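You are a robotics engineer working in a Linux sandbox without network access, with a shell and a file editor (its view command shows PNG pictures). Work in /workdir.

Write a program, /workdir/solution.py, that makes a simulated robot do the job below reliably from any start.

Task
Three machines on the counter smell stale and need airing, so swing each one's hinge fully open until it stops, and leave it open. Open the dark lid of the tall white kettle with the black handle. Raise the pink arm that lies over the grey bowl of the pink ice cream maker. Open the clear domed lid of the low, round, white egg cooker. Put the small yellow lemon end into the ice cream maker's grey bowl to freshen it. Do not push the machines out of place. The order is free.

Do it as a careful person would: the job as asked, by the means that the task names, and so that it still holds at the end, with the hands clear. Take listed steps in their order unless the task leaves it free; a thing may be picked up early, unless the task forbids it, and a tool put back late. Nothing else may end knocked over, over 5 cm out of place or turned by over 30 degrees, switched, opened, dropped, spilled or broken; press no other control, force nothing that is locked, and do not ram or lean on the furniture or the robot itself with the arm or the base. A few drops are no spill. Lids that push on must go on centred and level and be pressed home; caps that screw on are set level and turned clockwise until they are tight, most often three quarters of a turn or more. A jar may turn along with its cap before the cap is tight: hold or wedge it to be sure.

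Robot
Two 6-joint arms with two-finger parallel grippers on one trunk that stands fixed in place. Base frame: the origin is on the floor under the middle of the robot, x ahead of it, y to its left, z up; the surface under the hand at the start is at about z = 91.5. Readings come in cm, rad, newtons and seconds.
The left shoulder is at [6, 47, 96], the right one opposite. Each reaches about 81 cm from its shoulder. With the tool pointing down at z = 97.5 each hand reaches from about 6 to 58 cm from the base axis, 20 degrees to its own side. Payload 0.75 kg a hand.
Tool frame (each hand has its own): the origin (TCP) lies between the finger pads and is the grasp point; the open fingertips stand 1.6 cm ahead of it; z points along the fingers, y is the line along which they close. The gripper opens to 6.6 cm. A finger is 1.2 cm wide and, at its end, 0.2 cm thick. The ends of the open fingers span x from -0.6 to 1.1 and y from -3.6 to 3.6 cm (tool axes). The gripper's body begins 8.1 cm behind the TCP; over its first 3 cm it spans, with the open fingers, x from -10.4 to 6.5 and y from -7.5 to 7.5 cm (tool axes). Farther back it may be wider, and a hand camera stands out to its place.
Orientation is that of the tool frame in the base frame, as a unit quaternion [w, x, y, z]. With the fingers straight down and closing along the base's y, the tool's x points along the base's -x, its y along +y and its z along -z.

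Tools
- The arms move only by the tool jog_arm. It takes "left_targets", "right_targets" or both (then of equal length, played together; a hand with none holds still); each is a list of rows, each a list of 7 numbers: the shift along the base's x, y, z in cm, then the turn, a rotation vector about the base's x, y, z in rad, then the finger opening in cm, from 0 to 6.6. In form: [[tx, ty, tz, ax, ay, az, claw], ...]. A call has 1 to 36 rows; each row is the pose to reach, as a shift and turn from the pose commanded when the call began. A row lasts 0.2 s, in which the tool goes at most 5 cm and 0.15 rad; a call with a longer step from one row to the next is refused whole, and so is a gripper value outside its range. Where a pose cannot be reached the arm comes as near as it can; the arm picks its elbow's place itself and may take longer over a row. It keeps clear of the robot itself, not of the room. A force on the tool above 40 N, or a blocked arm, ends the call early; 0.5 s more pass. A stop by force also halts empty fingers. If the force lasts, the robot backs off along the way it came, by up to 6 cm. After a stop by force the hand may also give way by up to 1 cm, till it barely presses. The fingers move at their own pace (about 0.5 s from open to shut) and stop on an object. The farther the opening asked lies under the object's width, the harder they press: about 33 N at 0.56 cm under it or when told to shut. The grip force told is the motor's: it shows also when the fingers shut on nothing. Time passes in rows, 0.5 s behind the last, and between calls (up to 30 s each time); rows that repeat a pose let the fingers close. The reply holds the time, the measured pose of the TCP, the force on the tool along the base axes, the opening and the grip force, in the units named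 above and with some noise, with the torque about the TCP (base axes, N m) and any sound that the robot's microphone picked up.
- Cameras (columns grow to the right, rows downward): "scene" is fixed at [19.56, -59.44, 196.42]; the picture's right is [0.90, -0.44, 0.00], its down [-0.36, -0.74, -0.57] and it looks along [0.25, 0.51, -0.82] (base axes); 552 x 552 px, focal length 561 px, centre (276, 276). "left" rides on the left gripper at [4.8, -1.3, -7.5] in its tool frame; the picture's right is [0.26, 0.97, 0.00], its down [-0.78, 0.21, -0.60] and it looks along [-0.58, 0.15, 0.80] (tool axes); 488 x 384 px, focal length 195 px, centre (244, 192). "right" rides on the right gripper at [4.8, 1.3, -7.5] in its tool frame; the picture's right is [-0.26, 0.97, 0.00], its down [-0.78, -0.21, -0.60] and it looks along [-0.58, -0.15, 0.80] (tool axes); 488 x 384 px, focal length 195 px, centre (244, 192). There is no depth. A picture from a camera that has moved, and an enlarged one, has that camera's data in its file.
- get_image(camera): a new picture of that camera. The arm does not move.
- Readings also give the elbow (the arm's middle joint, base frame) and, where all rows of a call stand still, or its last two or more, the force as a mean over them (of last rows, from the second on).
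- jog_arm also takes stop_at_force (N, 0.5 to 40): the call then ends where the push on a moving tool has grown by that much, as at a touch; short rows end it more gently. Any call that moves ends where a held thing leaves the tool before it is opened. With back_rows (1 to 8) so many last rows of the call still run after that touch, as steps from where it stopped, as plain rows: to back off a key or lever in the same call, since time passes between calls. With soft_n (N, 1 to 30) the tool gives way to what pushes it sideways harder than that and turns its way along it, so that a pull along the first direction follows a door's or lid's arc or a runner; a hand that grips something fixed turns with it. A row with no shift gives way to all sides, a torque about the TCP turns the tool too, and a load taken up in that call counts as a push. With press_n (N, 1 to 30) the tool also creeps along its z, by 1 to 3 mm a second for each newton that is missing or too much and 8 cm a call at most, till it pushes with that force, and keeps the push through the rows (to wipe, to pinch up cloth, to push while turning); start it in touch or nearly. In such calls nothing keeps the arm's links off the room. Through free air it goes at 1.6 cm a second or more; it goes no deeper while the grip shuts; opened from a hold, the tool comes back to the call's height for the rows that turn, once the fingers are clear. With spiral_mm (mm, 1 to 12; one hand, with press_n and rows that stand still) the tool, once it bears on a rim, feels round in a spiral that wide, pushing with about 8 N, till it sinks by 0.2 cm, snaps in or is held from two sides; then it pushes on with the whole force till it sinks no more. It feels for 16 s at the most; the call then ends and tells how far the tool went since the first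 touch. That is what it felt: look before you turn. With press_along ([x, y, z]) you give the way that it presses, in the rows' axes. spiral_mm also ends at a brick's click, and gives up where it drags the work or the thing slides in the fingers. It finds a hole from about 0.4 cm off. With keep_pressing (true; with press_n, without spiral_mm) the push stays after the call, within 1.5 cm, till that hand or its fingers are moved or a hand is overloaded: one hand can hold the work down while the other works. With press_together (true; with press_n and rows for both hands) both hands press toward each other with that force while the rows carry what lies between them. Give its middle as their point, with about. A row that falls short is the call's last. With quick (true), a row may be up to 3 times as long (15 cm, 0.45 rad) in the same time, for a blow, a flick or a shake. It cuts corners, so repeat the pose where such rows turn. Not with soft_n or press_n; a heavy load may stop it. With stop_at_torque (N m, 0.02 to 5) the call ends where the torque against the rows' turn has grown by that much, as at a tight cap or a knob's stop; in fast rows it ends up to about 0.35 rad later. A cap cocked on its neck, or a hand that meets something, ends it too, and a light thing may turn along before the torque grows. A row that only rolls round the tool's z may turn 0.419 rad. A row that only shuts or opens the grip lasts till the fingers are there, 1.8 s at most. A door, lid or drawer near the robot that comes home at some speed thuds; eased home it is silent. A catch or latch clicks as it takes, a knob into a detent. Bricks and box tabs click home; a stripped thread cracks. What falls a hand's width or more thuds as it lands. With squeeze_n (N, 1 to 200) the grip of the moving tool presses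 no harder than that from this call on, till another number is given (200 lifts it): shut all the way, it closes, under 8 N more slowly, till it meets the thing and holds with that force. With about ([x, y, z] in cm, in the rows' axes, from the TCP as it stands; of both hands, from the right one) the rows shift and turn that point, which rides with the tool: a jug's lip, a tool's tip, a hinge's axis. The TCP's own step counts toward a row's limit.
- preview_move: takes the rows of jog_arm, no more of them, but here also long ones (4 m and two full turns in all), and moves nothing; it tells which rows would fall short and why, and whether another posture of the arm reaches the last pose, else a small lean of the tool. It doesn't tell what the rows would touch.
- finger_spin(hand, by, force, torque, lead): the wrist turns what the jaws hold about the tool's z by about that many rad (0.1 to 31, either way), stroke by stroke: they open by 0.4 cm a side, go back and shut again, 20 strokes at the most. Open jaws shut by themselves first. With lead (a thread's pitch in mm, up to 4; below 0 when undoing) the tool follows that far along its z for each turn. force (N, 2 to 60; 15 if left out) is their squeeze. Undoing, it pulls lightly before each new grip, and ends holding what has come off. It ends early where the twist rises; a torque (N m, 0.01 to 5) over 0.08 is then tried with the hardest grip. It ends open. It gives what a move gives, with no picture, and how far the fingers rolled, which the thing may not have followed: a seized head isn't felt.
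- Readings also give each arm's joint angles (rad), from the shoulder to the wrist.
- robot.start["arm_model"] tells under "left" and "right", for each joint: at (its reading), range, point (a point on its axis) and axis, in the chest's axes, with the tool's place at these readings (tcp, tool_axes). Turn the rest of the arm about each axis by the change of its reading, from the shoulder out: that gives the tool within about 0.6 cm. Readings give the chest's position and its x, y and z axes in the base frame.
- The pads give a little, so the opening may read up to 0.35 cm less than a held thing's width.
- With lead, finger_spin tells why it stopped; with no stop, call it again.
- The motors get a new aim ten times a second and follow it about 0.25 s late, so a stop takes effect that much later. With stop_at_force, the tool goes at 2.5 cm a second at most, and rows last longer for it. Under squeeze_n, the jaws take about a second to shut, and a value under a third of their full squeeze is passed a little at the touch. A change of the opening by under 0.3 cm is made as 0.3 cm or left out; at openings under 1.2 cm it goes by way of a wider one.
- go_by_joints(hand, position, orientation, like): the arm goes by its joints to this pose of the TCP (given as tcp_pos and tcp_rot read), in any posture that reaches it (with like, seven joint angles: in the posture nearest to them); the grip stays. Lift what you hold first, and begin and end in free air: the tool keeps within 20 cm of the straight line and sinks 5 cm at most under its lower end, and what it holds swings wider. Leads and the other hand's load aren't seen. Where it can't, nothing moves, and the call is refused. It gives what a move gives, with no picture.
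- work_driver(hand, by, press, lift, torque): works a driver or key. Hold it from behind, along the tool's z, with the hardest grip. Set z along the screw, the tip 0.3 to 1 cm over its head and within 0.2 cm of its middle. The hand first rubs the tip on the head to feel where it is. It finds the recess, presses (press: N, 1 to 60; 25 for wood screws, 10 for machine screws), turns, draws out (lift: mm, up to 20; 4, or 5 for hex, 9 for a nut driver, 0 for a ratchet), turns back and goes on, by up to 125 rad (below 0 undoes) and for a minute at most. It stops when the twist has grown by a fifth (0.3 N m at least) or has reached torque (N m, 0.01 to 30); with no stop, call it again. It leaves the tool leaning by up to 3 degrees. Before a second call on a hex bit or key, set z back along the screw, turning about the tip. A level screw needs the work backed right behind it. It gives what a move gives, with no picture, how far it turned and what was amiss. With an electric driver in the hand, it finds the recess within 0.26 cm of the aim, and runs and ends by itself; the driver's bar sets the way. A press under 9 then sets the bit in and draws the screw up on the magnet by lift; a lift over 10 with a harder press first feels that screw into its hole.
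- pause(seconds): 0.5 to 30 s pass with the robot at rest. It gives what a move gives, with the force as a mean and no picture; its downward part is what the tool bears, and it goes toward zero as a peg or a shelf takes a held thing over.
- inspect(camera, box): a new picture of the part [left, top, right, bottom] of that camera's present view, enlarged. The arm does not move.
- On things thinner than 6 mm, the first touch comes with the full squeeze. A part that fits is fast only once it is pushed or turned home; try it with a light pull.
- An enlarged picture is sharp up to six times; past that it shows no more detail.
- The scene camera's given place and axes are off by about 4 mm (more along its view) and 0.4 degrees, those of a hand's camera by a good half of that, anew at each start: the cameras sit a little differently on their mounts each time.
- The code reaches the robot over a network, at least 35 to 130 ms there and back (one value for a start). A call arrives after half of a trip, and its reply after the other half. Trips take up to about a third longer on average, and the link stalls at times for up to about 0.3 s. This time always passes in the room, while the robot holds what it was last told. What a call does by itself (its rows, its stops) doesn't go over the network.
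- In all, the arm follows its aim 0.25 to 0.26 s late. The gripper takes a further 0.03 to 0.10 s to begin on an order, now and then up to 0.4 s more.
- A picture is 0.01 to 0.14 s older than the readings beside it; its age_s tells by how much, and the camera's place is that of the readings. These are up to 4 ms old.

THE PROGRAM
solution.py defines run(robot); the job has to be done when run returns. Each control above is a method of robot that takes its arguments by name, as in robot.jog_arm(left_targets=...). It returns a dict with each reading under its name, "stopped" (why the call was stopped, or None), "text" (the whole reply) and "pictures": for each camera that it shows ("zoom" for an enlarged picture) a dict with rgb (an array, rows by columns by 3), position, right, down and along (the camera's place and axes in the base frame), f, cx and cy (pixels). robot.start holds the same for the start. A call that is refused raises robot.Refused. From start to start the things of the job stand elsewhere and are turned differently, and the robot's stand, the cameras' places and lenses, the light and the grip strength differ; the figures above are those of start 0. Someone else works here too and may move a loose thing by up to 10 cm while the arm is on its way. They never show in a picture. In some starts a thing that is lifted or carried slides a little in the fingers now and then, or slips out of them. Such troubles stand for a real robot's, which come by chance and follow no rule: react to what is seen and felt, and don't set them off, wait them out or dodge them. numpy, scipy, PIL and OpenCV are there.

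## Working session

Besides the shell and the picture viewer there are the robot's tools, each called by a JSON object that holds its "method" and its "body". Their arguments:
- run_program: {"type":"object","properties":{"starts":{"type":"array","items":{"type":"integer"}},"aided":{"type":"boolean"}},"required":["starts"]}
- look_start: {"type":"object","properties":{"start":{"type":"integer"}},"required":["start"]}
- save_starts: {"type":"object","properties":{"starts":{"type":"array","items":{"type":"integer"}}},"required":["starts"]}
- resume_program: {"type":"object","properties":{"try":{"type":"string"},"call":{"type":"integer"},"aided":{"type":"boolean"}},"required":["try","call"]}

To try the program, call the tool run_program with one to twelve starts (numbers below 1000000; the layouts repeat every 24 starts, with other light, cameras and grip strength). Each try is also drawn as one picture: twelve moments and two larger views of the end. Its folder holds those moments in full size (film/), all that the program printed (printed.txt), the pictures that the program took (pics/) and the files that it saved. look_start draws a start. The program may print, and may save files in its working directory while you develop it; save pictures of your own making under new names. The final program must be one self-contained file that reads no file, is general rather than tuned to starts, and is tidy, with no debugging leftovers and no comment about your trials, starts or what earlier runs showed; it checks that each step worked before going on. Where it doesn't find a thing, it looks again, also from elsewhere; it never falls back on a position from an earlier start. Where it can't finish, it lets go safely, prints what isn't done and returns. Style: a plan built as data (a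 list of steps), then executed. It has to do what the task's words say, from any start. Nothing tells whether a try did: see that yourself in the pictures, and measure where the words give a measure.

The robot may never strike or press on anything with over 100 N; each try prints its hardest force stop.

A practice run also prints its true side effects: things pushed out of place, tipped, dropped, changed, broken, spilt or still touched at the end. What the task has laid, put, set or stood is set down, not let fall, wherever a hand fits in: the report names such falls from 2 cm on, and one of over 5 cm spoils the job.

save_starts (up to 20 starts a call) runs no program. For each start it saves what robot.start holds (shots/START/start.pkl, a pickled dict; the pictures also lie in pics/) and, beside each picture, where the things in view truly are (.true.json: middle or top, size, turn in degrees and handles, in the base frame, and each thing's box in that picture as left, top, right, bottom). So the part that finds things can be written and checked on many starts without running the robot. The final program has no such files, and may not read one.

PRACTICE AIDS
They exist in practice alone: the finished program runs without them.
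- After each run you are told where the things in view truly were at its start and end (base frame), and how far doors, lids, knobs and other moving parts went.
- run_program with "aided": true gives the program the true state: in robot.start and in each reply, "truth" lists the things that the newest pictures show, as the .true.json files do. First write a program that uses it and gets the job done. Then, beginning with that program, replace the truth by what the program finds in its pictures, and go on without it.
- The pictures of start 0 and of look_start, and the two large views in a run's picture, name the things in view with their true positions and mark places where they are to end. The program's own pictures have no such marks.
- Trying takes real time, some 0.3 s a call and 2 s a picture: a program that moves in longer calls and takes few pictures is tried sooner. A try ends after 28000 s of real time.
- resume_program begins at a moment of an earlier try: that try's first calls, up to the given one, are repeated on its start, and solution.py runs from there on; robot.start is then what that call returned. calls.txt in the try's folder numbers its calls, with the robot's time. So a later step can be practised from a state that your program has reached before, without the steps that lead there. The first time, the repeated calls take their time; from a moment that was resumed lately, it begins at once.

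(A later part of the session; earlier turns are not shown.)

```bash
cd /workdir; mkdir -p dev view; cat > dev/table.py <<'E'
import json,pickle,numpy as np,sys
names=set()
for s in range(40):
    T={}
    for c in ['scene','left','right']:
        for t in json.load(open(f'shots/{s}/pics/000_{c}.true.json'))['things']:
            T.setdefault(t['name'],t); names.add(t['name'])
    d=pickle.load(open(f'shots/{s}/start.pkl','rb'))
    p=d['pictures']['scene']
    print(s,'cam',p['position'],p['along'],p['f'],'tcp',d['left_tcp_pos'],d['right_tcp_pos'],d['chest position'])
    if s<24:
      for n in ['kettle lid','ice cream maker arm','egg cooker lid']:
        t=T.get(n)
        if t: print('    ',n,t['centre'],'H',t['handles'],'ax',t['axis'],'pv',t['pivot'],t['now'],t['shut_open'],'box' in t)
        else: print('    ',n,'MISSING')
      for n in ['lemon end','freezer bowl']:
        t=T.get(n)
        if t: print('    ',n,t['centre'],t['size'],t['yaw'],t['tilt'],t['foot_top_z'],t.get('handles'),t.get('box'))
        else: print('    ',n,'MISSING')
print(names)
E
python3 dev/table.py
```

```text
0 cam [ 19.56 -59.44 196.42] [ 0.2488  0.5081 -0.8246] 560.6 tcp [30.04, 47.08, 115.82] [30.07, -47.05, 115.81] [0.0, -0.0, 96.0]
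     kettle lid [42.3, 12.2, 111.4] H [[42.2, 13.8, 113.7]] ax [1.0, 0.0, 0.0] pv [42.2, 6.3, 111.4] -0.0 [0.0, 82.0] True
     ice cream maker arm [57.5, -38.0, 112.1] H [[50.5, -38.0, 112.1]] ax [0.0, 1.0, 0.0] pv [65.0, -38.0, 111.5] -0.0 [0.0, 95.0] True
     egg cooker lid [41.9, -11.0, 104.7] H [[40.0, -11.0, 109.2]] ax [0.0, 1.0, 0.0] pv [50.8, -11.0, 99.3] -0.0 [0.0, 100.0] True
     lemon end [31.2, -32.6, 92.6] [4.0, 4.0, 2.2] -23.0 0 [91.5, 93.7] None [256, 461, 269, 480]
     freezer bowl [52.1, -38.0, 103.0] [15.0, 18.8, 11.0] -90.0 0 [97.5, 108.5] [[43.5, -38.0, 104.2]] [343, 368, 451, 474]
1 cam [ 14.88 -55.69 197.79] [ 0.285   0.4657 -0.8378] 537.6 tcp [30.08, 47.04, 115.77] [30.02, -47.01, 115.82] [-0.01, -0.01, 96.01]
     kettle lid [42.3, 12.2, 111.4] H [[42.2, 13.8, 113.7]] ax [1.0, 0.0, 0.0] pv [42.2, 6.3, 111.4] -0.0 [0.0, 82.0] True
     ice cream maker arm [57.5, -38.0, 112.1] H [[50.5, -38.0, 112.1]] ax [0.0, 1.0, 0.0] pv [65.0, -38.0, 111.5] -0.0 [0.0, 95.0] True
     egg cooker lid [41.9, -11.0, 104.7] H [[40.0, -11.0, 109.2]] ax [0.0, 1.0, 0.0] pv [50.8, -11.0, 99.3] -0.0 [0.0, 100.0] True
     lemon end [32.5, -33.4, 92.6] [4.0, 4.0, 2.2] 95.0 0 [91.5, 93.7] None [286, 440, 306, 460]
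     freezer bowl [52.1, -38.0, 103.0] [15.0, 18.8, 11.0] -90.0 0 [97.5, 108.5] [[43.5, -38.0, 104.2]] [361, 343, 461, 439]
2 cam [-16.86 -42.02 188.27] [ 0.5834  0.3617 -0.7272] 485.0 tcp [30.06, 46.96, 115.82] [30.05, -46.99, 115.81] [0.01, -0.03, 96.0]
     kettle lid [42.3, 12.2, 111.4] H [[42.2, 13.8, 113.7]] ax [1.0, 0.0, 0.0] pv [42.2, 6.3, 111.4] -0.0 [0.0, 82.0] True
     ice cream maker arm [57.5, -38.0, 112.1] H [[50.5, -38.0, 112.1]] ax [0.0, 1.0, 0.0] pv [65.0, -38.0, 111.5] -0.0 [0.0, 95.0] True
     egg cooker lid [41.9, -11.0, 104.7] H [[40.0, -11.0, 109.2]] ax [0.0, 1.0, 0.0] pv [50.8, -11.0, 99.3] -0.0 [0.0, 100.0] True
     lemon end [31.9, -23.7, 92.6] [4.0, 4.0, 2.2] -135.0 0 [91.5, 93.7] None [313, 403, 332, 420]
     freezer bowl [52.1, -38.0, 103.0] [15.0, 18.8, 11.0] -90.0 0 [97.5, 108.5] [[43.5, -38.0, 104.2]] [394, 296, 476, 376]
3 cam [-22.01 -36.72 186.56] [ 0.6197  0.3172 -0.7178] 475.5 tcp [30.05, 46.96, 115.82] [30.07, -46.94, 115.85] [0.01, -0.02, 96.01]
     kettle lid [42.3, 12.2, 111.4] H [[42.2, 13.8, 113.7]] ax [1.0, 0.0, 0.0] pv [42.2, 6.3, 111.4] -0.0 [0.0, 82.0] True
     ice cream maker arm [57.5, -38.0, 112.1] H [[50.5, -38.0, 112.1]] ax [0.0, 1.0, 0.0] pv [65.0, -38.0, 111.5] -0.0 [0.0, 95.0] True
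     egg cooker lid [41.9, -11.0, 104.7] H [[40.0, -11.0, 109.2]] ax [0.0, 1.0, 0.0] pv [50.8, -11.0, 99.3] -0.0 [0.0, 100.0] True
     lemon end [33.0, -32.4, 92.6] [4.0, 4.0, 2.2] 119.0 0 [91.5, 93.7] None [361, 405, 380, 423]
     freezer bowl [52.1, -38.0, 103.0] [15.0, 18.8, 11.0] -90.0 0 [97.5, 108.5] [[43.5, -38.0, 104.2]] [395, 281, 475, 362]
4 cam [  6.56 -49.5  198.72] [ 0.3569  0.4114 -0.8387] 514.4 tcp [30.04, 46.96, 115.79] [30.04, -47.03, 115.86] [0.01, 0.01, 96.01]
     kettle lid [42.3, 12.2, 111.4] H [[42.2, 13.8, 113.7]] ax [1.0, 0.0, 0.0] pv [42.2, 6.3, 111.4] -0.0 [0.0, 82.0] True
     ice cream maker arm [57.5, -38.0, 112.1] H [[50.5, -38.0, 112.1]] ax [0.0, 1.0, 0.0] pv [65.0, -38.0, 111.5] -0.0 [0.0, 95.0] True
     egg cooker lid [41.9, -11.0, 104.7] H [[40.0, -11.0, 109.2]] ax [0.0, 1.0, 0.0] pv [50.8, -11.0, 99.3] -0.0 [0.0, 100.0] True
     lemon end [34.7, -32.5, 92.6] [4.0, 4.0, 2.2] 21.0 0 [91.5, 93.7] None [313, 424, 332, 443]
     freezer bowl [52.1, -38.0, 103.0] [15.0, 18.8, 11.0] -90.0 0 [97.5, 108.5] [[43.5, -38.0, 104.2]] [374, 327, 463, 418]
5 cam [ 28.74 148.9  202.18] [ 0.0515 -0.8729 -0.4852] 758.3 tcp [30.06, 47.04, 115.85] [30.03, -47.02, 115.78] [-0.02, 0.02, 96.01]
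     kettle lid [42.3, 17.2, 111.4] H [[42.2, 18.8, 113.7]] ax [1.0, 0.0, 0.0] pv [42.2, 11.3, 111.4] -0.0 [0.0, 82.0] True
     ice cream maker arm [57.5, -33.0, 112.1] H [[50.5, -33.0, 112.1]] ax [0.0, 1.0, 0.0] pv [65.0, -33.0, 111.5] -0.0 [0.0, 95.0] True
     egg cooker lid [41.9, -6.0, 104.7] H [[40.0, -6.0, 109.2]] ax [0.0, 1.0, 0.0] pv [50.8, -6.0, 99.3] -0.0 [0.0, 100.0] True
     lemon end [33.3, -34.9, 92.6] [4.0, 4.0, 2.2] -51.0 0 [91.5, 93.7] None [291, 303, 305, 315]
     freezer bowl [52.1, -33.0, 103.0] [15.0, 18.8, 11.0] -90.0 0 [97.5, 108.5] [[43.5, -33.0, 104.2]] [195, 249, 264, 303]
6 cam [ 10.32 -46.7  201.98] [ 0.3167  0.381  -0.8687] 516.6 tcp [30.06, 47.04, 115.78] [30.07, -47.05, 115.82] [-0.01, 0.0, 95.98]
     kettle lid [42.3, 12.2, 111.4] H [[42.2, 13.8, 113.7]] ax [1.0, 0.0, 0.0] pv [42.2, 6.3, 111.4] -0.0 [0.0, 82.0] True
     ice cream maker arm [57.5, -38.0, 112.1] H [[50.5, -38.0, 112.1]] ax [0.0, 1.0, 0.0] pv [65.0, -38.0, 111.5] -0.0 [0.0, 95.0] True
     egg cooker lid [41.9, -11.0, 104.7] H [[40.0, -11.0, 109.2]] ax [0.0, 1.0, 0.0] pv [50.8, -11.0, 99.3] -0.0 [0.0, 100.0] True
     lemon end [32.2, -31.3, 92.6] [4.0, 4.0, 2.2] 123.0 0 [91.5, 93.7] None [302, 423, 321, 442]
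     freezer bowl [52.1, -38.0, 103.0] [15.0, 18.8, 11.0] -90.0 0 [97.5, 108.5] [[43.5, -38.0, 104.2]] [376, 328, 464, 417]
7 cam [  5.69  74.77 173.51] [ 0.3124 -0.7435 -0.5913] 533.5 tcp [30.07, 47.03, 115.78] [30.01, -47.0, 115.86] [0.01, -0.0, 96.01]
     kettle lid [42.3, 12.2, 111.4] H [[42.2, 13.8, 113.7]] ax [1.0, 0.0, 0.0] pv [42.2, 6.3, 111.4] -0.0 [0.0, 82.0] True
     ice cream maker arm [57.5, -38.0, 112.1] H [[50.5, -38.0, 112.1]] ax [0.0, 1.0, 0.0] pv [65.0, -38.0, 111.5] -0.0 [0.0, 95.0] True
     egg cooker lid [41.9, -11.0, 104.7] H [[40.0, -11.0, 109.2]] ax [0.0, 1.0, 0.0] pv [50.8, -11.0, 99.3] -0.0 [0.0, 100.0] True
     lemon end [38.1, -23.5, 92.6] [4.0, 4.0, 2.2] -113.0 0 [91.5, 93.7] None [308, 291, 319, 304]
     freezer bowl [52.1, -38.0, 103.0] [15.0, 18.8, 11.0] -90.0 0 [97.5, 108.5] [[43.5, -38.0, 104.2]] [245, 191, 314, 248]
8 cam [ 16.54 -71.39 183.89] [ 0.2858  0.615  -0.7349] 559.0 tcp [30.04, 46.96, 115.76] [30.03, -47.07, 115.85] [0.0, -0.0, 96.0]
     kettle lid [42.3, 12.2, 111.4] H [[42.2, 13.8, 113.7]] ax [1.0, 0.0, 0.0] pv [42.2, 6.3, 111.4] -0.0 [0.0, 82.0] True
     ice cream maker arm [57.5, -38.0, 112.1] H [[50.5, -38.0, 112.1]] ax [0.0, 1.0, 0.0] pv [65.0, -38.0, 111.5] -0.0 [0.0, 95.0] True
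     egg cooker lid [41.9, -11.0, 104.7] H [[40.0, -11.0, 109.2]] ax [0.0, 1.0, 0.0] pv [50.8, -11.0, 99.3] -0.0 [0.0, 100.0] True
     lemon end [31.7, -38.0, 92.6] [4.0, 4.0, 2.2] -109.0 0 [91.5, 93.7] None [264, 480, 288, 505]
     freezer bowl [52.1, -38.0, 103.0] [15.0, 18.8, 11.0] -90.0 0 [97.5, 108.5] [[43.5, -38.0, 104.2]] [356, 349, 457, 465]
9 cam [ 24.68 -62.9  194.97] [ 0.2073  0.556  -0.8049] 587.1 tcp [30.06, 47.03, 115.78] [30.06, -47.06, 115.84] [-0.0, -0.01, 96.0]
     kettle lid [42.3, 12.2, 111.4] H [[42.2, 13.8, 113.7]] ax [1.0, 0.0, 0.0] pv [42.2, 6.3, 111.4] -0.0 [0.0, 82.0] True
     ice cream maker arm [57.5, -38.0, 112.1] H [[50.5, -38.0, 112.1]] ax [0.0, 1.0, 0.0] pv [65.0, -38.0, 111.5] -0.0 [0.0, 95.0] True
     egg cooker lid [41.9, -11.0, 104.7] H [[40.0, -11.0, 109.2]] ax [0.0, 1.0, 0.0] pv [50.8, -11.0, 99.3] -0.0 [0.0, 100.0] True
     lemon end [33.6, -27.6, 92.6] [4.0, 4.0, 2.2] -29.0 0 [91.5, 93.7] None [242, 451, 264, 469]
     freezer bowl [52.1, -38.0, 103.0] [15.0, 18.8, 11.0] -90.0 0 [97.5, 108.5] [[43.5, -38.0, 104.2]] [329, 394, 448, 510]
10 cam [  0.96 -70.01 176.84] [ 0.4403  0.6187 -0.6507] 526.3 tcp [30.04, 47.03, 115.77] [30.08, -47.03, 115.84] [-0.0, 0.0, 96.0]
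     kettle lid [42.3, 12.2, 111.4] H [[42.2, 13.8, 113.7]] ax [1.0, 0.0, 0.0] pv [42.2, 6.3, 111.4] -0.0 [0.0, 82.0] True
     ice cream maker arm [57.5, -38.0, 112.1] H [[50.5, -38.0, 112.1]] ax [0.0, 1.0, 0.0] pv [65.0, -38.0, 111.5] -0.0 [0.0, 95.0] True
     egg cooker lid [41.9, -11.0, 104.7] H [[40.0, -11.0, 109.2]] ax [0.0, 1.0, 0.0] pv [50.8, -11.0, 99.3] -0.0 [0.0, 100.0] True
     lemon end [39.5, -37.4, 92.6] [4.0, 4.0, 2.2] 131.0 0 [91.5, 93.7] None [337, 450, 359, 472]
     freezer bowl [52.1, -38.0, 103.0] [15.0, 18.8, 11.0] -90.0 0 [97.5, 108.5] [[43.5, -38.0, 104.2]] [390, 332, 472, 438]
11 cam [ 30.69 -59.83 198.6 ] [ 0.1397  0.5162 -0.845 ] 620.5 tcp [30.03, 47.08, 115.79] [30.06, -47.03, 115.84] [0.0, -0.01, 96.0]
     kettle lid [42.3, 12.2, 111.4] H [[42.2, 13.8, 113.7]] ax [1.0, 0.0, 0.0] pv [42.2, 6.3, 111.4] -0.0 [0.0, 82.0] True
     ice cream maker arm [57.5, -38.0, 112.1] H [[50.5, -38.0, 112.1]] ax [0.0, 1.0, 0.0] pv [65.0, -38.0, 111.5] -0.0 [0.0, 95.0] True
     egg cooker lid [41.9, -11.0, 104.7] H [[40.0, -11.0, 109.2]] ax [0.0, 1.0, 0.0] pv [50.8, -11.0, 99.3] -0.0 [0.0, 100.0] True
     lemon end [34.1, -27.7, 92.6] [4.0, 4.0, 2.2] -52.0 0 [91.5, 93.7] None [233, 444, 256, 467]
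     freezer bowl [52.1, -38.0, 103.0] [15.0, 18.8, 11.0] -90.0 0 [97.5, 108.5] [[43.5, -38.0, 104.2]] [315, 404, 442, 522]
12 cam [ 20.95 -55.93 199.53] [ 0.2382  0.4857 -0.841 ] 562.6 tcp [30.06, 47.02, 115.85] [30.07, -47.03, 115.88] [0.01, 0.01, 95.99]
     kettle lid [42.3, 12.2, 111.4] H [[42.2, 13.8, 113.7]] ax [1.0, 0.0, 0.0] pv [42.2, 6.3, 111.4] -0.0 [0.0, 82.0] True
     ice cream maker arm [57.5, -38.0, 112.1] H [[50.5, -38.0, 112.1]] ax [0.0, 1.0, 0.0] pv [65.0, -38.0, 111.5] -0.0 [0.0, 95.0] True
     egg cooker lid [41.9, -11.0, 104.7] H [[40.0, -11.0, 109.2]] ax [0.0, 1.0, 0.0] pv [50.8, -11.0, 99.3] -0.0 [0.0, 100.0] True
     lemon end [35.8, -28.8, 92.6] [4.0, 4.0, 2.2] -145.0 0 [91.5, 93.7] None [277, 436, 298, 457]
     freezer bowl [52.1, -38.0, 103.0] [15.0, 18.8, 11.0] -90.0 0 [97.5, 108.5] [[43.5, -38.0, 104.2]] [351, 376, 459, 481]
13 cam [ 25.06 -55.81 200.58] [ 0.1966  0.4835 -0.853 ] 580.5 tcp [30.04, 46.99, 115.81] [30.04, -46.99, 115.83] [-0.01, -0.01, 95.99]
     kettle lid [42.3, 12.2, 111.4] H [[42.2, 13.8, 113.7]] ax [1.0, 0.0, 0.0] pv [42.2, 6.3, 111.4] -0.0 [0.0, 82.0] True
     ice cream maker arm [57.5, -38.0, 112.1] H [[50.5, -38.0, 112.1]] ax [0.0, 1.0, 0.0] pv [65.0, -38.0, 111.5] -0.0 [0.0, 95.0] True
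     egg cooker lid [41.9, -11.0, 104.7] H [[40.0, -11.0, 109.2]] ax [0.0, 1.0, 0.0] pv [50.8, -11.0, 99.3] -0.0 [0.0, 100.0] True
     lemon end [38.3, -26.5, 92.6] [4.0, 4.0, 2.2] 75.0 0 [91.5, 93.7] None [276, 425, 297, 446]
     freezer bowl [52.1, -38.0, 103.0] [15.0, 18.8, 11.0] -90.0 0 [97.5, 108.5] [[43.5, -38.0, 104.2]] [341, 389, 454, 496]
14 cam [-22.19 -39.91 184.47] [ 0.6302  0.3477 -0.6942] 481.1 tcp [30.07, 46.96, 115.82] [30.09, -46.95, 115.85] [0.0, -0.01, 96.01]
     kettle lid [42.3, 12.2, 111.4] H [[42.2, 13.8, 113.7]] ax [1.0, 0.0, 0.0] pv [42.2, 6.3, 111.4] -0.0 [0.0, 82.0] True
     ice cream maker arm [57.5, -38.0, 112.1] H [[50.5, -38.0, 112.1]] ax [0.0, 1.0, 0.0] pv [65.0, -38.0, 111.5] -0.0 [0.0, 95.0] True
     egg cooker lid [41.9, -11.0, 104.7] H [[40.0, -11.0, 109.2]] ax [0.0, 1.0, 0.0] pv [50.8, -11.0, 99.3] -0.0 [0.0, 100.0] True
     lemon end [32.9, -29.1, 92.6] [4.0, 4.0, 2.2] 95.0 0 [91.5, 93.7] None [343, 404, 362, 423]
     freezer bowl [52.1, -38.0, 103.0] [15.0, 18.8, 11.0] -90.0 0 [97.5, 108.5] [[43.5, -38.0, 104.2]] [395, 287, 477, 369]
15 cam [ 19.24 -54.91 199.76] [ 0.2552  0.4787 -0.8401] 554.3 tcp [30.03, 46.97, 115.87] [30.07, -46.98, 115.81] [-0.01, 0.01, 96.0]
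     kettle lid [42.3, 12.2, 111.4] H [[42.2, 13.8, 113.7]] ax [1.0, 0.0, 0.0] pv [42.2, 6.3, 111.4] -0.0 [0.0, 82.0] True
     ice cream maker arm [57.5, -38.0, 112.1] H [[50.5, -38.0, 112.1]] ax [0.0, 1.0, 0.0] pv [65.0, -38.0, 111.5] -0.0 [0.0, 95.0] True
     egg cooker lid [41.9, -11.0, 104.7] H [[40.0, -11.0, 109.2]] ax [0.0, 1.0, 0.0] pv [50.8, -11.0, 99.3] -0.0 [0.0, 100.0] True
     lemon end [30.8, -25.2, 92.6] [4.0, 4.0, 2.2] -20.0 0 [91.5, 93.7] None [252, 430, 272, 450]
     freezer bowl [52.1, -38.0, 103.0] [15.0, 18.8, 11.0] -90.0 0 [97.5, 108.5] [[43.5, -38.0, 104.2]] [356, 371, 461, 473]
16 cam [ 36.27 -57.36 201.  ] [ 0.0808  0.4912 -0.8673] 595.8 tcp [30.03, 47.0, 115.85] [30.07, -47.0, 115.83] [-0.01, 0.01, 96.0]
     kettle lid [42.3, 12.2, 111.4] H [[42.2, 13.8, 113.7]] ax [1.0, 0.0, 0.0] pv [42.2, 6.3, 111.4] -0.0 [0.0, 82.0] True
     ice cream maker arm [57.5, -38.0, 112.1] H [[50.5, -38.0, 112.1]] ax [0.0, 1.0, 0.0] pv [65.0, -38.0, 111.5] -0.0 [0.0, 95.0] True
     egg cooker lid [41.9, -11.0, 104.7] H [[40.0, -11.0, 109.2]] ax [0.0, 1.0, 0.0] pv [50.8, -11.0, 99.3] -0.0 [0.0, 100.0] True
     lemon end [37.9, -38.0, 92.6] [4.0, 4.0, 2.2] -127.0 0 [91.5, 93.7] None [259, 474, 281, 495]
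     freezer bowl [52.1, -38.0, 103.0] [15.0, 18.8, 11.0] -90.0 0 [97.5, 108.5] [[43.5, -38.0, 104.2]] [300, 401, 422, 510]
17 cam [ 13.52 -76.68 226.8 ] [ 0.2291  0.5196 -0.8231] 758.3 tcp [30.06, 47.04, 115.79] [30.07, -47.02, 115.82] [0.0, -0.0, 96.01]
     kettle lid [42.3, 12.2, 111.4] H [[42.2, 13.8, 113.7]] ax [1.0, 0.0, 0.0] pv [42.2, 6.3, 111.4] -0.0 [0.0, 82.0] True
     ice cream maker arm [57.5, -38.0, 112.1] H [[50.5, -38.0, 112.1]] ax [0.0, 1.0, 0.0] pv [65.0, -38.0, 111.5] -0.0 [0.0, 95.0] True
     egg cooker lid [41.9, -11.0, 104.7] H [[40.0, -11.0, 109.2]] ax [0.0, 1.0, 0.0] pv [50.8, -11.0, 99.3] -0.0 [0.0, 100.0] True
     lemon end [38.1, -24.6, 92.6] [4.0, 4.0, 2.2] -74.0 0 [91.5, 93.7] None [277, 426, 298, 447]
     freezer bowl [52.1, -38.0, 103.0] [15.0, 18.8, 11.0] -90.0 0 [97.5, 108.5] [[43.5, -38.0, 104.2]] [347, 388, 455, 495]
18 cam [-21.4  -37.58 186.56] [ 0.6258  0.33   -0.7068] 478.7 tcp [30.01, 47.04, 115.8] [30.04, -46.95, 115.87] [0.01, 0.02, 95.99]
     kettle lid [42.3, 12.2, 111.4] H [[42.2, 13.8, 113.7]] ax [1.0, 0.0, 0.0] pv [42.2, 6.3, 111.4] -0.0 [0.0, 82.0] True
     ice cream maker arm [57.5, -38.0, 112.1] H [[50.5, -38.0, 112.1]] ax [0.0, 1.0, 0.0] pv [65.0, -38.0, 111.5] -0.0 [0.0, 95.0] True
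     egg cooker lid [41.9, -11.0, 104.7] H [[40.0, -11.0, 109.2]] ax [0.0, 1.0, 0.0] pv [50.8, -11.0, 99.3] -0.0 [0.0, 100.0] True
     lemon end [38.6, -33.8, 92.6] [4.0, 4.0, 2.2] 49.0 0 [91.5, 93.7] None [377, 391, 395, 408]
     freezer bowl [52.1, -38.0, 103.0] [15.0, 18.8, 11.0] -90.0 0 [97.5, 108.5] [[43.5, -38.0, 104.2]] [397, 286, 477, 366]
19 cam [-35.96 -57.92 212.94] [ 0.5551  0.3819 -0.7389] 666.8 tcp [30.01, 46.99, 115.81] [30.04, -47.01, 115.84] [-0.0, -0.0, 96.0]
     kettle lid [42.3, 12.2, 111.4] H [[42.2, 13.8, 113.7]] ax [1.0, 0.0, 0.0] pv [42.2, 6.3, 111.4] -0.0 [0.0, 82.0] True
     ice cream maker arm [57.5, -38.0, 112.1] H [[50.5, -38.0, 112.1]] ax [0.0, 1.0, 0.0] pv [65.0, -38.0, 111.5] -0.0 [0.0, 95.0] True
     egg cooker lid [41.9, -11.0, 104.7] H [[40.0, -11.0, 109.2]] ax [0.0, 1.0, 0.0] pv [50.8, -11.0, 99.3] -0.0 [0.0, 100.0] True
     lemon end [34.2, -38.3, 92.6] [4.0, 4.0, 2.2] -157.0 0 [91.5, 93.7] None [380, 418, 398, 436]
     freezer bowl [52.1, -38.0, 103.0] [15.0, 18.8, 11.0] -90.0 0 [97.5, 108.5] [[43.5, -38.0, 104.2]] [401, 285, 481, 356]
20 cam [ 19.2  -57.51 197.9 ] [ 0.2594  0.5063 -0.8224] 557.8 tcp [30.05, 47.0, 115.8] [30.04, -47.02, 115.81] [-0.01, -0.0, 96.01]
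     kettle lid [42.3, 12.2, 111.4] H [[42.2, 13.8, 113.7]] ax [1.0, 0.0, 0.0] pv [42.2, 6.3, 111.4] -0.0 [0.0, 82.0] True
     ice cream maker arm [57.5, -38.0, 112.1] H [[50.5, -38.0, 112.1]] ax [0.0, 1.0, 0.0] pv [65.0, -38.0, 111.5] -0.0 [0.0, 95.0] True
     egg cooker lid [41.9, -11.0, 104.7] H [[40.0, -11.0, 109.2]] ax [0.0, 1.0, 0.0] pv [50.8, -11.0, 99.3] -0.0 [0.0, 100.0] True
     lemon end [39.5, -23.5, 92.6] [4.0, 4.0, 2.2] -150.0 0 [91.5, 93.7] None [277, 412, 297, 432]
     freezer bowl [52.1, -38.0, 103.0] [15.0, 18.8, 11.0] -90.0 0 [97.5, 108.5] [[43.5, -38.0, 104.2]] [346, 381, 453, 486]
21 cam [ 29.78  62.34 196.1 ] [ 0.069  -0.7283 -0.6818] 758.3 tcp [30.06, 47.03, 115.85] [30.04, -46.97, 115.8] [-0.01, 0.01, 96.01]
     kettle lid [42.3, 12.2, 111.4] H [[42.2, 13.8, 113.7]] ax [1.0, 0.0, 0.0] pv [42.2, 6.3, 111.4] -0.0 [0.0, 82.0] True
     ice cream maker arm [57.5, -38.0, 112.1] H [[50.5, -38.0, 112.1]] ax [0.0, 1.0, 0.0] pv [65.0, -38.0, 111.5] -0.0 [0.0, 95.0] True
     egg cooker lid [41.9, -11.0, 104.7] H [[40.0, -11.0, 109.2]] ax [0.0, 1.0, 0.0] pv [50.8, -11.0, 99.3] -0.0 [0.0, 100.0] True
     lemon end [34.5, -35.9, 92.6] [4.0, 4.0, 2.2] 169.0 0 [91.5, 93.7] None [288, 318, 309, 337]
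     freezer bowl [52.1, -38.0, 103.0] [15.0, 18.8, 11.0] -90.0 0 [97.5, 108.5] [[43.5, -38.0, 104.2]] [149, 227, 254, 316]
22 cam [ 32.71 -58.69 199.71] [ 0.1169  0.5014 -0.8573] 612.0 tcp [30.04, 46.98, 115.79] [30.06, -47.06, 115.84] [-0.0, 0.01, 96.01]
     kettle lid [42.3, 12.2, 111.4] H [[42.2, 13.8, 113.7]] ax [1.0, 0.0, 0.0] pv [42.2, 6.3, 111.4] -0.0 [0.0, 82.0] True
     ice cream maker arm [57.5, -38.0, 112.1] H [[50.5, -38.0, 112.1]] ax [0.0, 1.0, 0.0] pv [65.0, -38.0, 111.5] -0.0 [0.0, 95.0] True
     egg cooker lid [41.9, -11.0, 104.7] H [[40.0, -11.0, 109.2]] ax [0.0, 1.0, 0.0] pv [50.8, -11.0, 99.3] -0.0 [0.0, 100.0] True
     lemon end [34.2, -35.7, 92.6] [4.0, 4.0, 2.2] -17.0 0 [91.5, 93.7] None [246, 478, 267, 501]
     freezer bowl [52.1, -38.0, 103.0] [15.0, 18.8, 11.0] -90.0 0 [97.5, 108.5] [[43.5, -38.0, 104.2]] [311, 401, 435, 515]
23 cam [-10.07 -50.86 187.55] [ 0.5074  0.4196 -0.7526] 495.5 tcp [30.02, 46.97, 115.78] [30.07, -47.0, 115.81] [-0.02, 0.01, 95.99]
     kettle lid [42.3, 12.2, 111.4] H [[42.2, 13.8, 113.7]] ax [1.0, 0.0, 0.0] pv [42.2, 6.3, 111.4] -0.0 [0.0, 82.0] True
     ice cream maker arm [57.5, -38.0, 112.1] H [[50.5, -38.0, 112.1]] ax [0.0, 1.0, 0.0] pv [65.0, -38.0, 111.5] -0.0 [0.0, 95.0] True
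     egg cooker lid [41.9, -11.0, 104.7] H [[40.0, -11.0, 109.2]] ax [0.0, 1.0, 0.0] pv [50.8, -11.0, 99.3] -0.0 [0.0, 100.0] True
     lemon end [30.6, -37.0, 92.6] [4.0, 4.0, 2.2] 34.0 0 [91.5, 93.7] None [344, 434, 364, 454]
     freezer bowl [52.1, -38.0, 103.0] [15.0, 18.8, 11.0] -90.0 0 [97.5, 108.5] [[43.5, -38.0, 104.2]] [387, 294, 474, 363]
24 cam [ 33.1   67.17 192.53] [ 0.0285 -0.7632 -0.6455] 758.3 tcp [30.03, 47.04, 115.82] [30.07, -47.03, 115.82] [-0.0, -0.01, 95.99]
25 cam [-20.63 -64.58 219.91] [ 0.4526  0.4173 -0.7881] 704.1 tcp [30.09, 47.05, 115.8] [30.03, -47.03, 115.83] [0.01, 0.03, 96.0]
26 cam [  9.76  76.97 173.49] [ 0.289  -0.8401 -0.459 ] 758.3 tcp [30.05, 46.97, 115.83] [30.06, -47.01, 115.82] [0.0, -0.01, 96.01]
27 cam [ 19.    52.58 201.39] [ 0.2058 -0.6221 -0.7554] 670.8 tcp [30.03, 46.96, 115.83] [30.06, -46.97, 115.87] [0.0, 0.0, 96.0]
28 cam [ 10.1  -47.75 201.31] [ 0.3215  0.3927 -0.8616] 517.7 tcp [30.03, 46.92, 115.79] [30.06, -47.03, 115.87] [0.0, 0.0, 95.99]
29 cam [ 11.68 -46.07 198.96] [ 0.2975  0.4061 -0.864 ] 519.0 tcp [30.05, 47.03, 115.84] [30.05, -47.03, 115.79] [-0.0, 0.01, 96.01]
30 cam [ 11.98  64.87 188.79] [ 0.28   -0.7429 -0.608 ] 758.3 tcp [30.06, 47.04, 115.77] [30.07, -47.03, 115.84] [-0.01, 0.01, 96.01]
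31 cam [-51.13 -44.53 206.02] [ 0.6797  0.3183 -0.6608] 656.5 tcp [30.06, 47.05, 115.8] [30.03, -47.0, 115.84] [0.01, -0.0, 96.01]
32 cam [ 24.78  58.88 198.18] [ 0.1317 -0.6909 -0.7108] 733.6 tcp [30.05, 46.98, 115.75] [30.03, -47.08, 115.86] [0.0, -0.0, 96.03]
33 cam [  5.3  -55.6  193.82] [ 0.3843  0.4808 -0.7882] 520.5 tcp [30.06, 47.03, 115.79] [30.06, -47.04, 115.85] [-0.01, 0.0, 96.0]
34 cam [ 32.97 -61.7  197.34] [ 0.1175  0.5319 -0.8386] 631.5 tcp [30.03, 47.03, 115.76] [30.08, -47.01, 115.88] [-0.01, -0.0, 96.0]
35 cam [-17.97 -46.24 184.32] [ 0.5998  0.4004 -0.6928] 493.2 tcp [30.04, 47.05, 115.8] [30.04, -47.04, 115.87] [0.01, -0.01, 96.0]
36 cam [-11.87 -47.62 188.65] [ 0.5446  0.4076 -0.733 ] 500.0 tcp [30.06, 47.04, 115.85] [30.08, -47.02, 115.85] [0.0, 0.02, 96.0]
37 cam [-18.58 -51.78 179.18] [ 0.6221  0.4602 -0.6334] 506.1 tcp [30.02, 46.99, 115.82] [30.04, -46.99, 115.85] [0.01, -0.0, 96.02]
38 cam [ 12.82 -54.07 198.23] [ 0.309   0.4609 -0.8319] 532.0 tcp [30.05, 46.97, 115.8] [30.07, -46.95, 115.87] [0.0, -0.02, 95.99]
39 cam [ 11.12 -61.48 191.71] [ 0.3392  0.5426 -0.7685] 538.6 tcp [30.04, 46.97, 115.86] [30.04, -46.99, 115.82] [0.0, -0.0, 95.99]
{'ice cream maker switch', 'egg cooker lid', 'ice cream maker arm', 'ice cream dasher', 'scrap dish', 'egg tray', 'carrot end', 'kettle lid', 'lemon end', 'brown egg', 'freezer bowl'}
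```

```bash
cd /workdir; cat > dev/mont.py <<'E'
import pickle,numpy as np,cv2
for k in range(4):
    ims=[]
    for s in range(k*6,k*6+6):
        d=pickle.load(open(f'shots/{s}/start.pkl','rb'))
        im=d['pictures']['scene']['rgb'][:,:,::-1].copy()
        cv2.putText(im,str(s),(5,25),0,0.9,(0,255,0),2)
        ims.append(im)
    cv2.imwrite(f'view/m{k}.png',np.vstack([np.hstack(ims[:3]),np.hstack(ims[3:])]))
E
python3 dev/mont.py
```

```text
(no output)
```

View /workdir/view/m0.png

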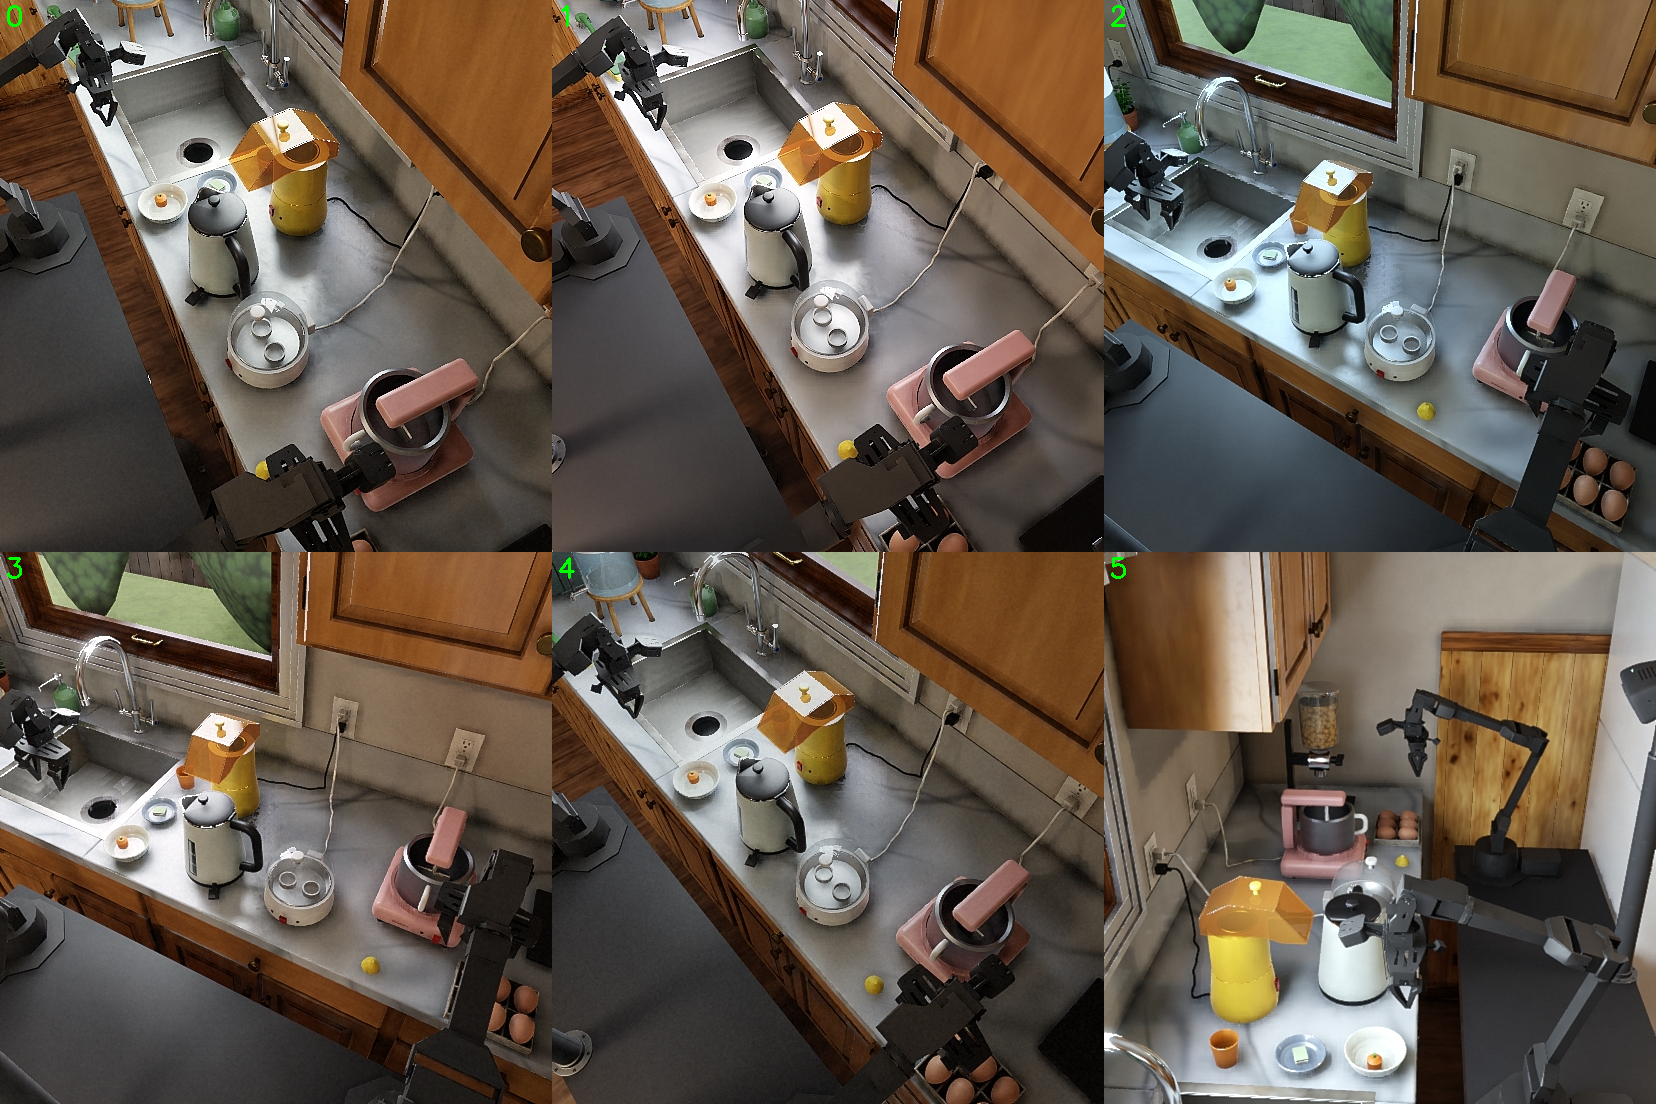

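View /workdir/view/m1.png

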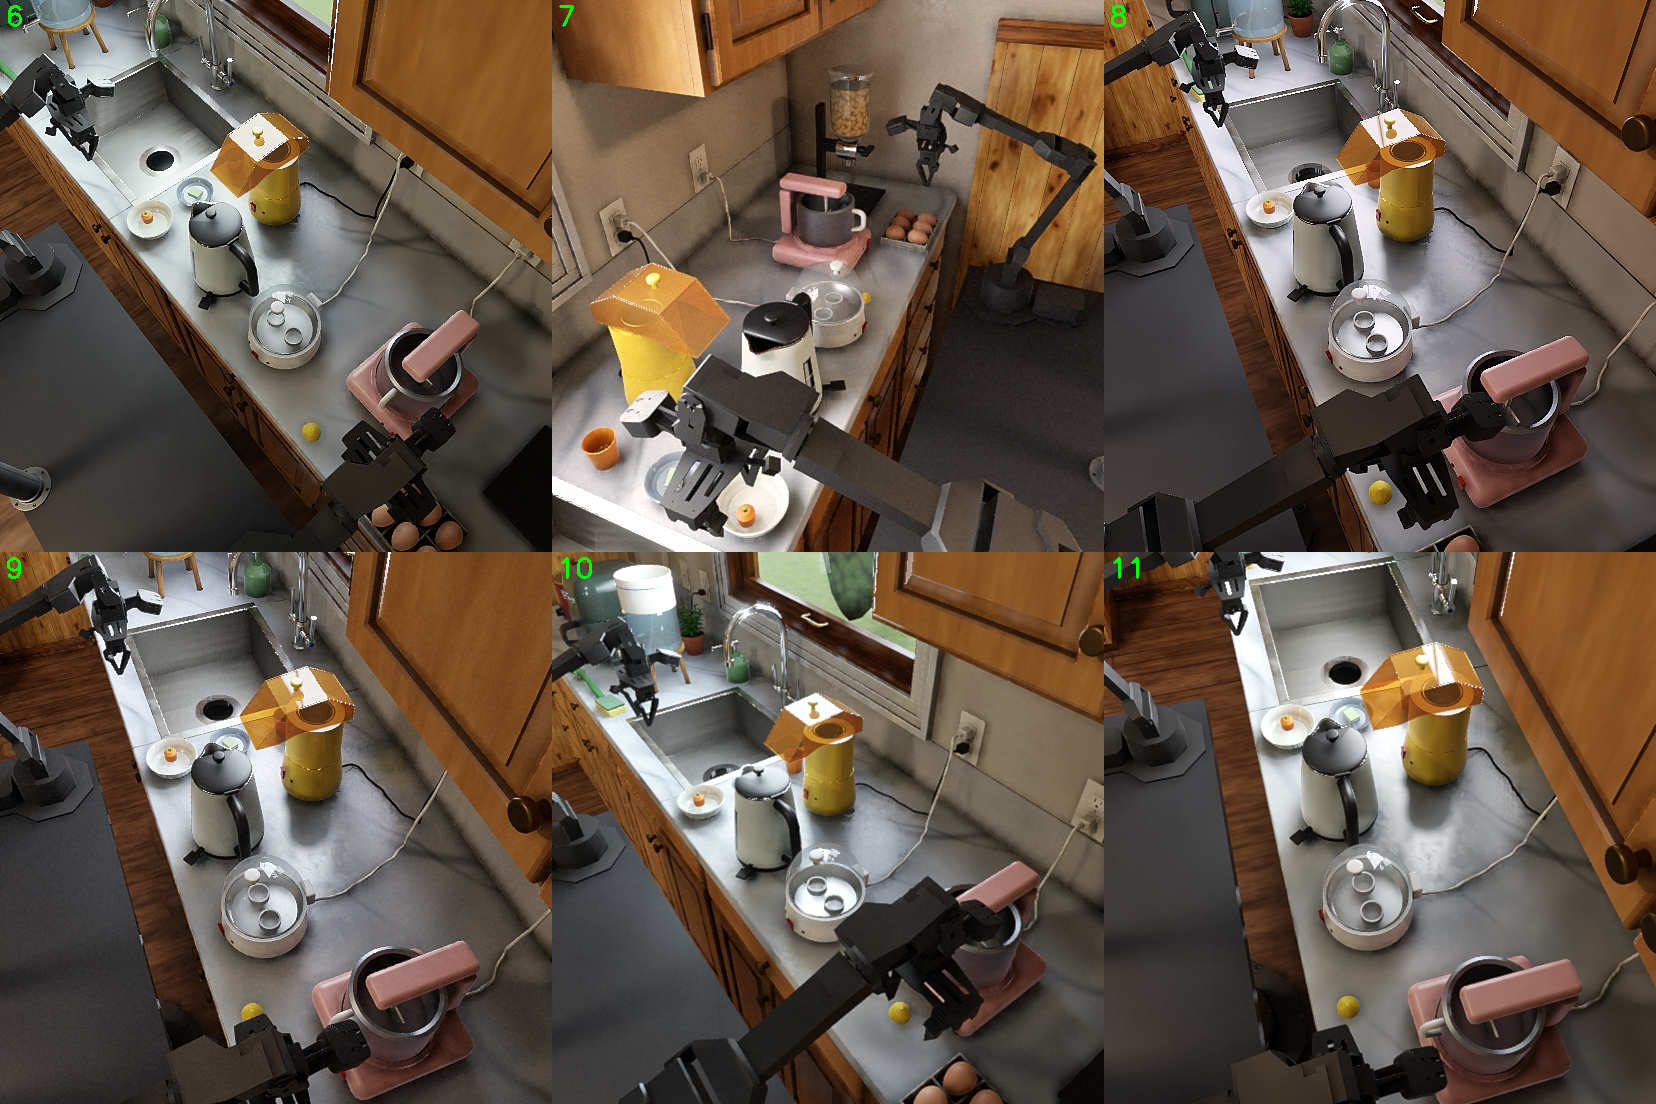

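View /workdir/view/m3.png

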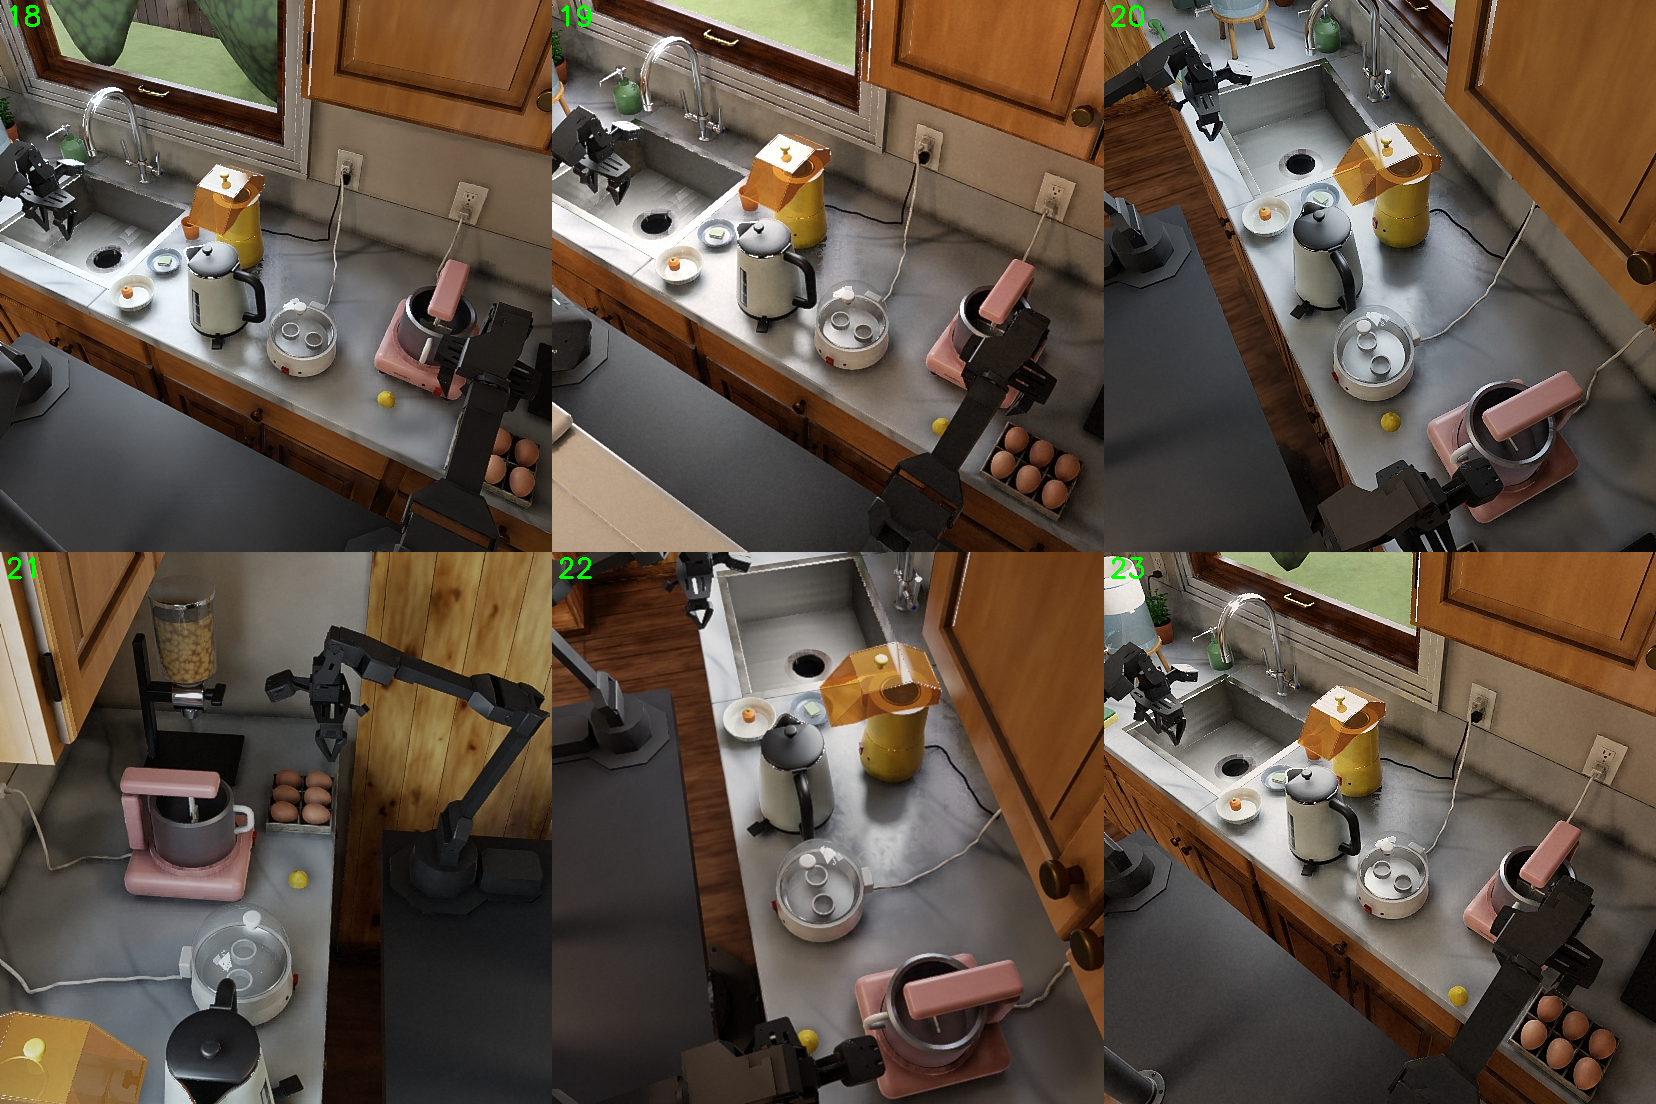

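```bash
cd /workdir; python3 - <<'E'
import json
for s in range(24,40):
    T={}
    for c in ['scene','left','right']:
        for t in json.load(open(f'shots/{s}/pics/000_{c}.true.json'))['things']:
            T.setdefault(t['name'],t)
    print(s,[ (T[n]['centre'],T[n].get('axis')) if n in T else None for n in ['kettle lid','ice cream maker arm','egg cooker lid','lemon end']])
E
cat > solution.py <<'E'
import numpy as np, pickle
def proj(p, X):
    d=np.array(X)-p['position']
    return np.array([p['cx']+p['f']*d@p['right']/(d@p['along']), p['cy']+p['f']*d@p['down']/(d@p['along'])])
def run(robot):
    p=robot.start['pictures']['scene']
    T={t['name']:t for t in robot.start['truth']} if isinstance(robot.start['truth'],list) else robot.start['truth']
    print(type(robot.start['truth']), list(T))
    out=[]
    for n,dz,r in [('kettle lid',-6,16),('kettle lid',0,9),('egg cooker lid',-2,13),('freezer bowl',2,19),('lemon end',0,8)]:
        c=np.array(T[n]['centre'])+[0,0,dz]
        u=proj(p,c); rr=r*p['f']/((c-p['position'])@p['along'])
        box=[int(max(0,u[0]-rr)),int(max(0,u[1]-rr)),int(min(552,u[0]+rr)),int(min(552,u[1]+rr))]
        a=robot.inspect(camera='scene',box=box)
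        z=a['pictures']['zoom']
        print(n,box,{k:(v if k!='rgb' else v.shape) for k,v in z.items()}, list(a['pictures']),a['text'][:300])
        out.append(z)
    pickle.dump(out,open('zooms.pkl','wb'))
E
```

```text
24 [([42.3, 12.2, 111.4], [1.0, 0.0, 0.0]), ([57.5, -38.0, 112.1], [0.0, 1.0, 0.0]), ([41.9, -11.0, 104.7], [0.0, 1.0, 0.0]), ([31.2, -32.6, 92.6], None)]
25 [([42.3, 12.2, 111.4], [1.0, 0.0, 0.0]), ([57.5, -38.0, 112.1], [0.0, 1.0, 0.0]), ([41.9, -11.0, 104.7], [0.0, 1.0, 0.0]), ([32.5, -33.4, 92.6], None)]
26 [([42.3, 12.2, 111.4], [1.0, 0.0, 0.0]), ([57.5, -38.0, 112.1], [0.0, 1.0, 0.0]), ([41.9, -11.0, 104.7], [0.0, 1.0, 0.0]), ([31.9, -23.7, 92.6], None)]
27 [([42.3, 12.2, 111.4], [1.0, 0.0, 0.0]), ([57.5, -38.0, 112.1], [0.0, 1.0, 0.0]), ([41.9, -11.0, 104.7], [0.0, 1.0, 0.0]), ([33.0, -32.4, 92.6], None)]
28 [([42.3, 12.2, 111.4], [1.0, 0.0, 0.0]), ([57.5, -38.0, 112.1], [0.0, 1.0, 0.0]), ([41.9, -11.0, 104.7], [0.0, 1.0, 0.0]), ([34.7, -32.5, 92.6], None)]
29 [([42.3, 17.2, 111.4], [1.0, 0.0, 0.0]), ([57.5, -33.0, 112.1], [0.0, 1.0, 0.0]), ([41.9, -6.0, 104.7], [0.0, 1.0, 0.0]), ([33.3, -34.9, 92.6], None)]
30 [([42.3, 12.2, 111.4], [1.0, 0.0, 0.0]), ([57.5, -38.0, 112.1], [0.0, 1.0, 0.0]), ([41.9, -11.0, 104.7], [0.0, 1.0, 0.0]), ([32.2, -31.3, 92.6], None)]
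31 [([42.3, 12.2, 111.4], [1.0, 0.0, 0.0]), ([57.5, -38.0, 112.1], [0.0, 1.0, 0.0]), ([41.9, -11.0, 104.7], [0.0, 1.0, 0.0]), ([38.1, -23.5, 92.6], None)]
32 [([42.3, 12.2, 111.4], [1.0, 0.0, 0.0]), ([57.5, -38.0, 112.1], [0.0, 1.0, 0.0]), ([41.9, -11.0, 104.7], [0.0, 1.0, 0.0]), ([31.7, -38.0, 92.6], None)]
33 [([42.3, 12.2, 111.4], [1.0, 0.0, 0.0]), ([57.5, -38.0, 112.1], [0.0, 1.0, 0.0]), ([41.9, -11.0, 104.7], [0.0, 1.0, 0.0]), ([33.6, -27.6, 92.6], None)]
34 [([42.3, 12.2, 111.4], [1.0, 0.0, 0.0]), ([57.5, -38.0, 112.1], [0.0, 1.0, 0.0]), ([41.9, -11.0, 104.7], [0.0, 1.0, 0.0]), ([39.5, -37.4, 92.6], None)]
35 [([42.3, 12.2, 111.4], [1.0, 0.0, 0.0]), ([57.5, -38.0, 112.1], [0.0, 1.0, 0.0]), ([41.9, -11.0, 104.7], [0.0, 1.0, 0.0]), ([34.1, -27.7, 92.6], None)]
36 [([42.3, 12.2, 111.4], [1.0, 0.0, 0.0]), ([57.5, -38.0, 112.1], [0.0, 1.0, 0.0]), ([41.9, -11.0, 104.7], [0.0, 1.0, 0.0]), ([35.8, -28.8, 92.6], None)]
37 [([42.3, 12.2, 111.4], [1.0, 0.0, 0.0]), ([57.5, -38.0, 112.1], [0.0, 1.0, 0.0]), ([41.9, -11.0, 104.7], [0.0, 1.0, 0.0]), ([38.3, -26.5, 92.6], None)]
38 [([42.3, 12.2, 111.4], [1.0, 0.0, 0.0]), ([57.5, -38.0, 112.1], [0.0, 1.0, 0.0]), ([41.9, -11.0, 104.7], [0.0, 1.0, 0.0]), ([32.9, -29.1, 92.6], None)]
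39 [([42.3, 12.2, 111.4], [1.0, 0.0, 0.0]), ([57.5, -38.0, 112.1], [0.0, 1.0, 0.0]), ([41.9, -11.0, 104.7], [0.0, 1.0, 0.0]), ([30.8, -25.2, 92.6], None)]
```

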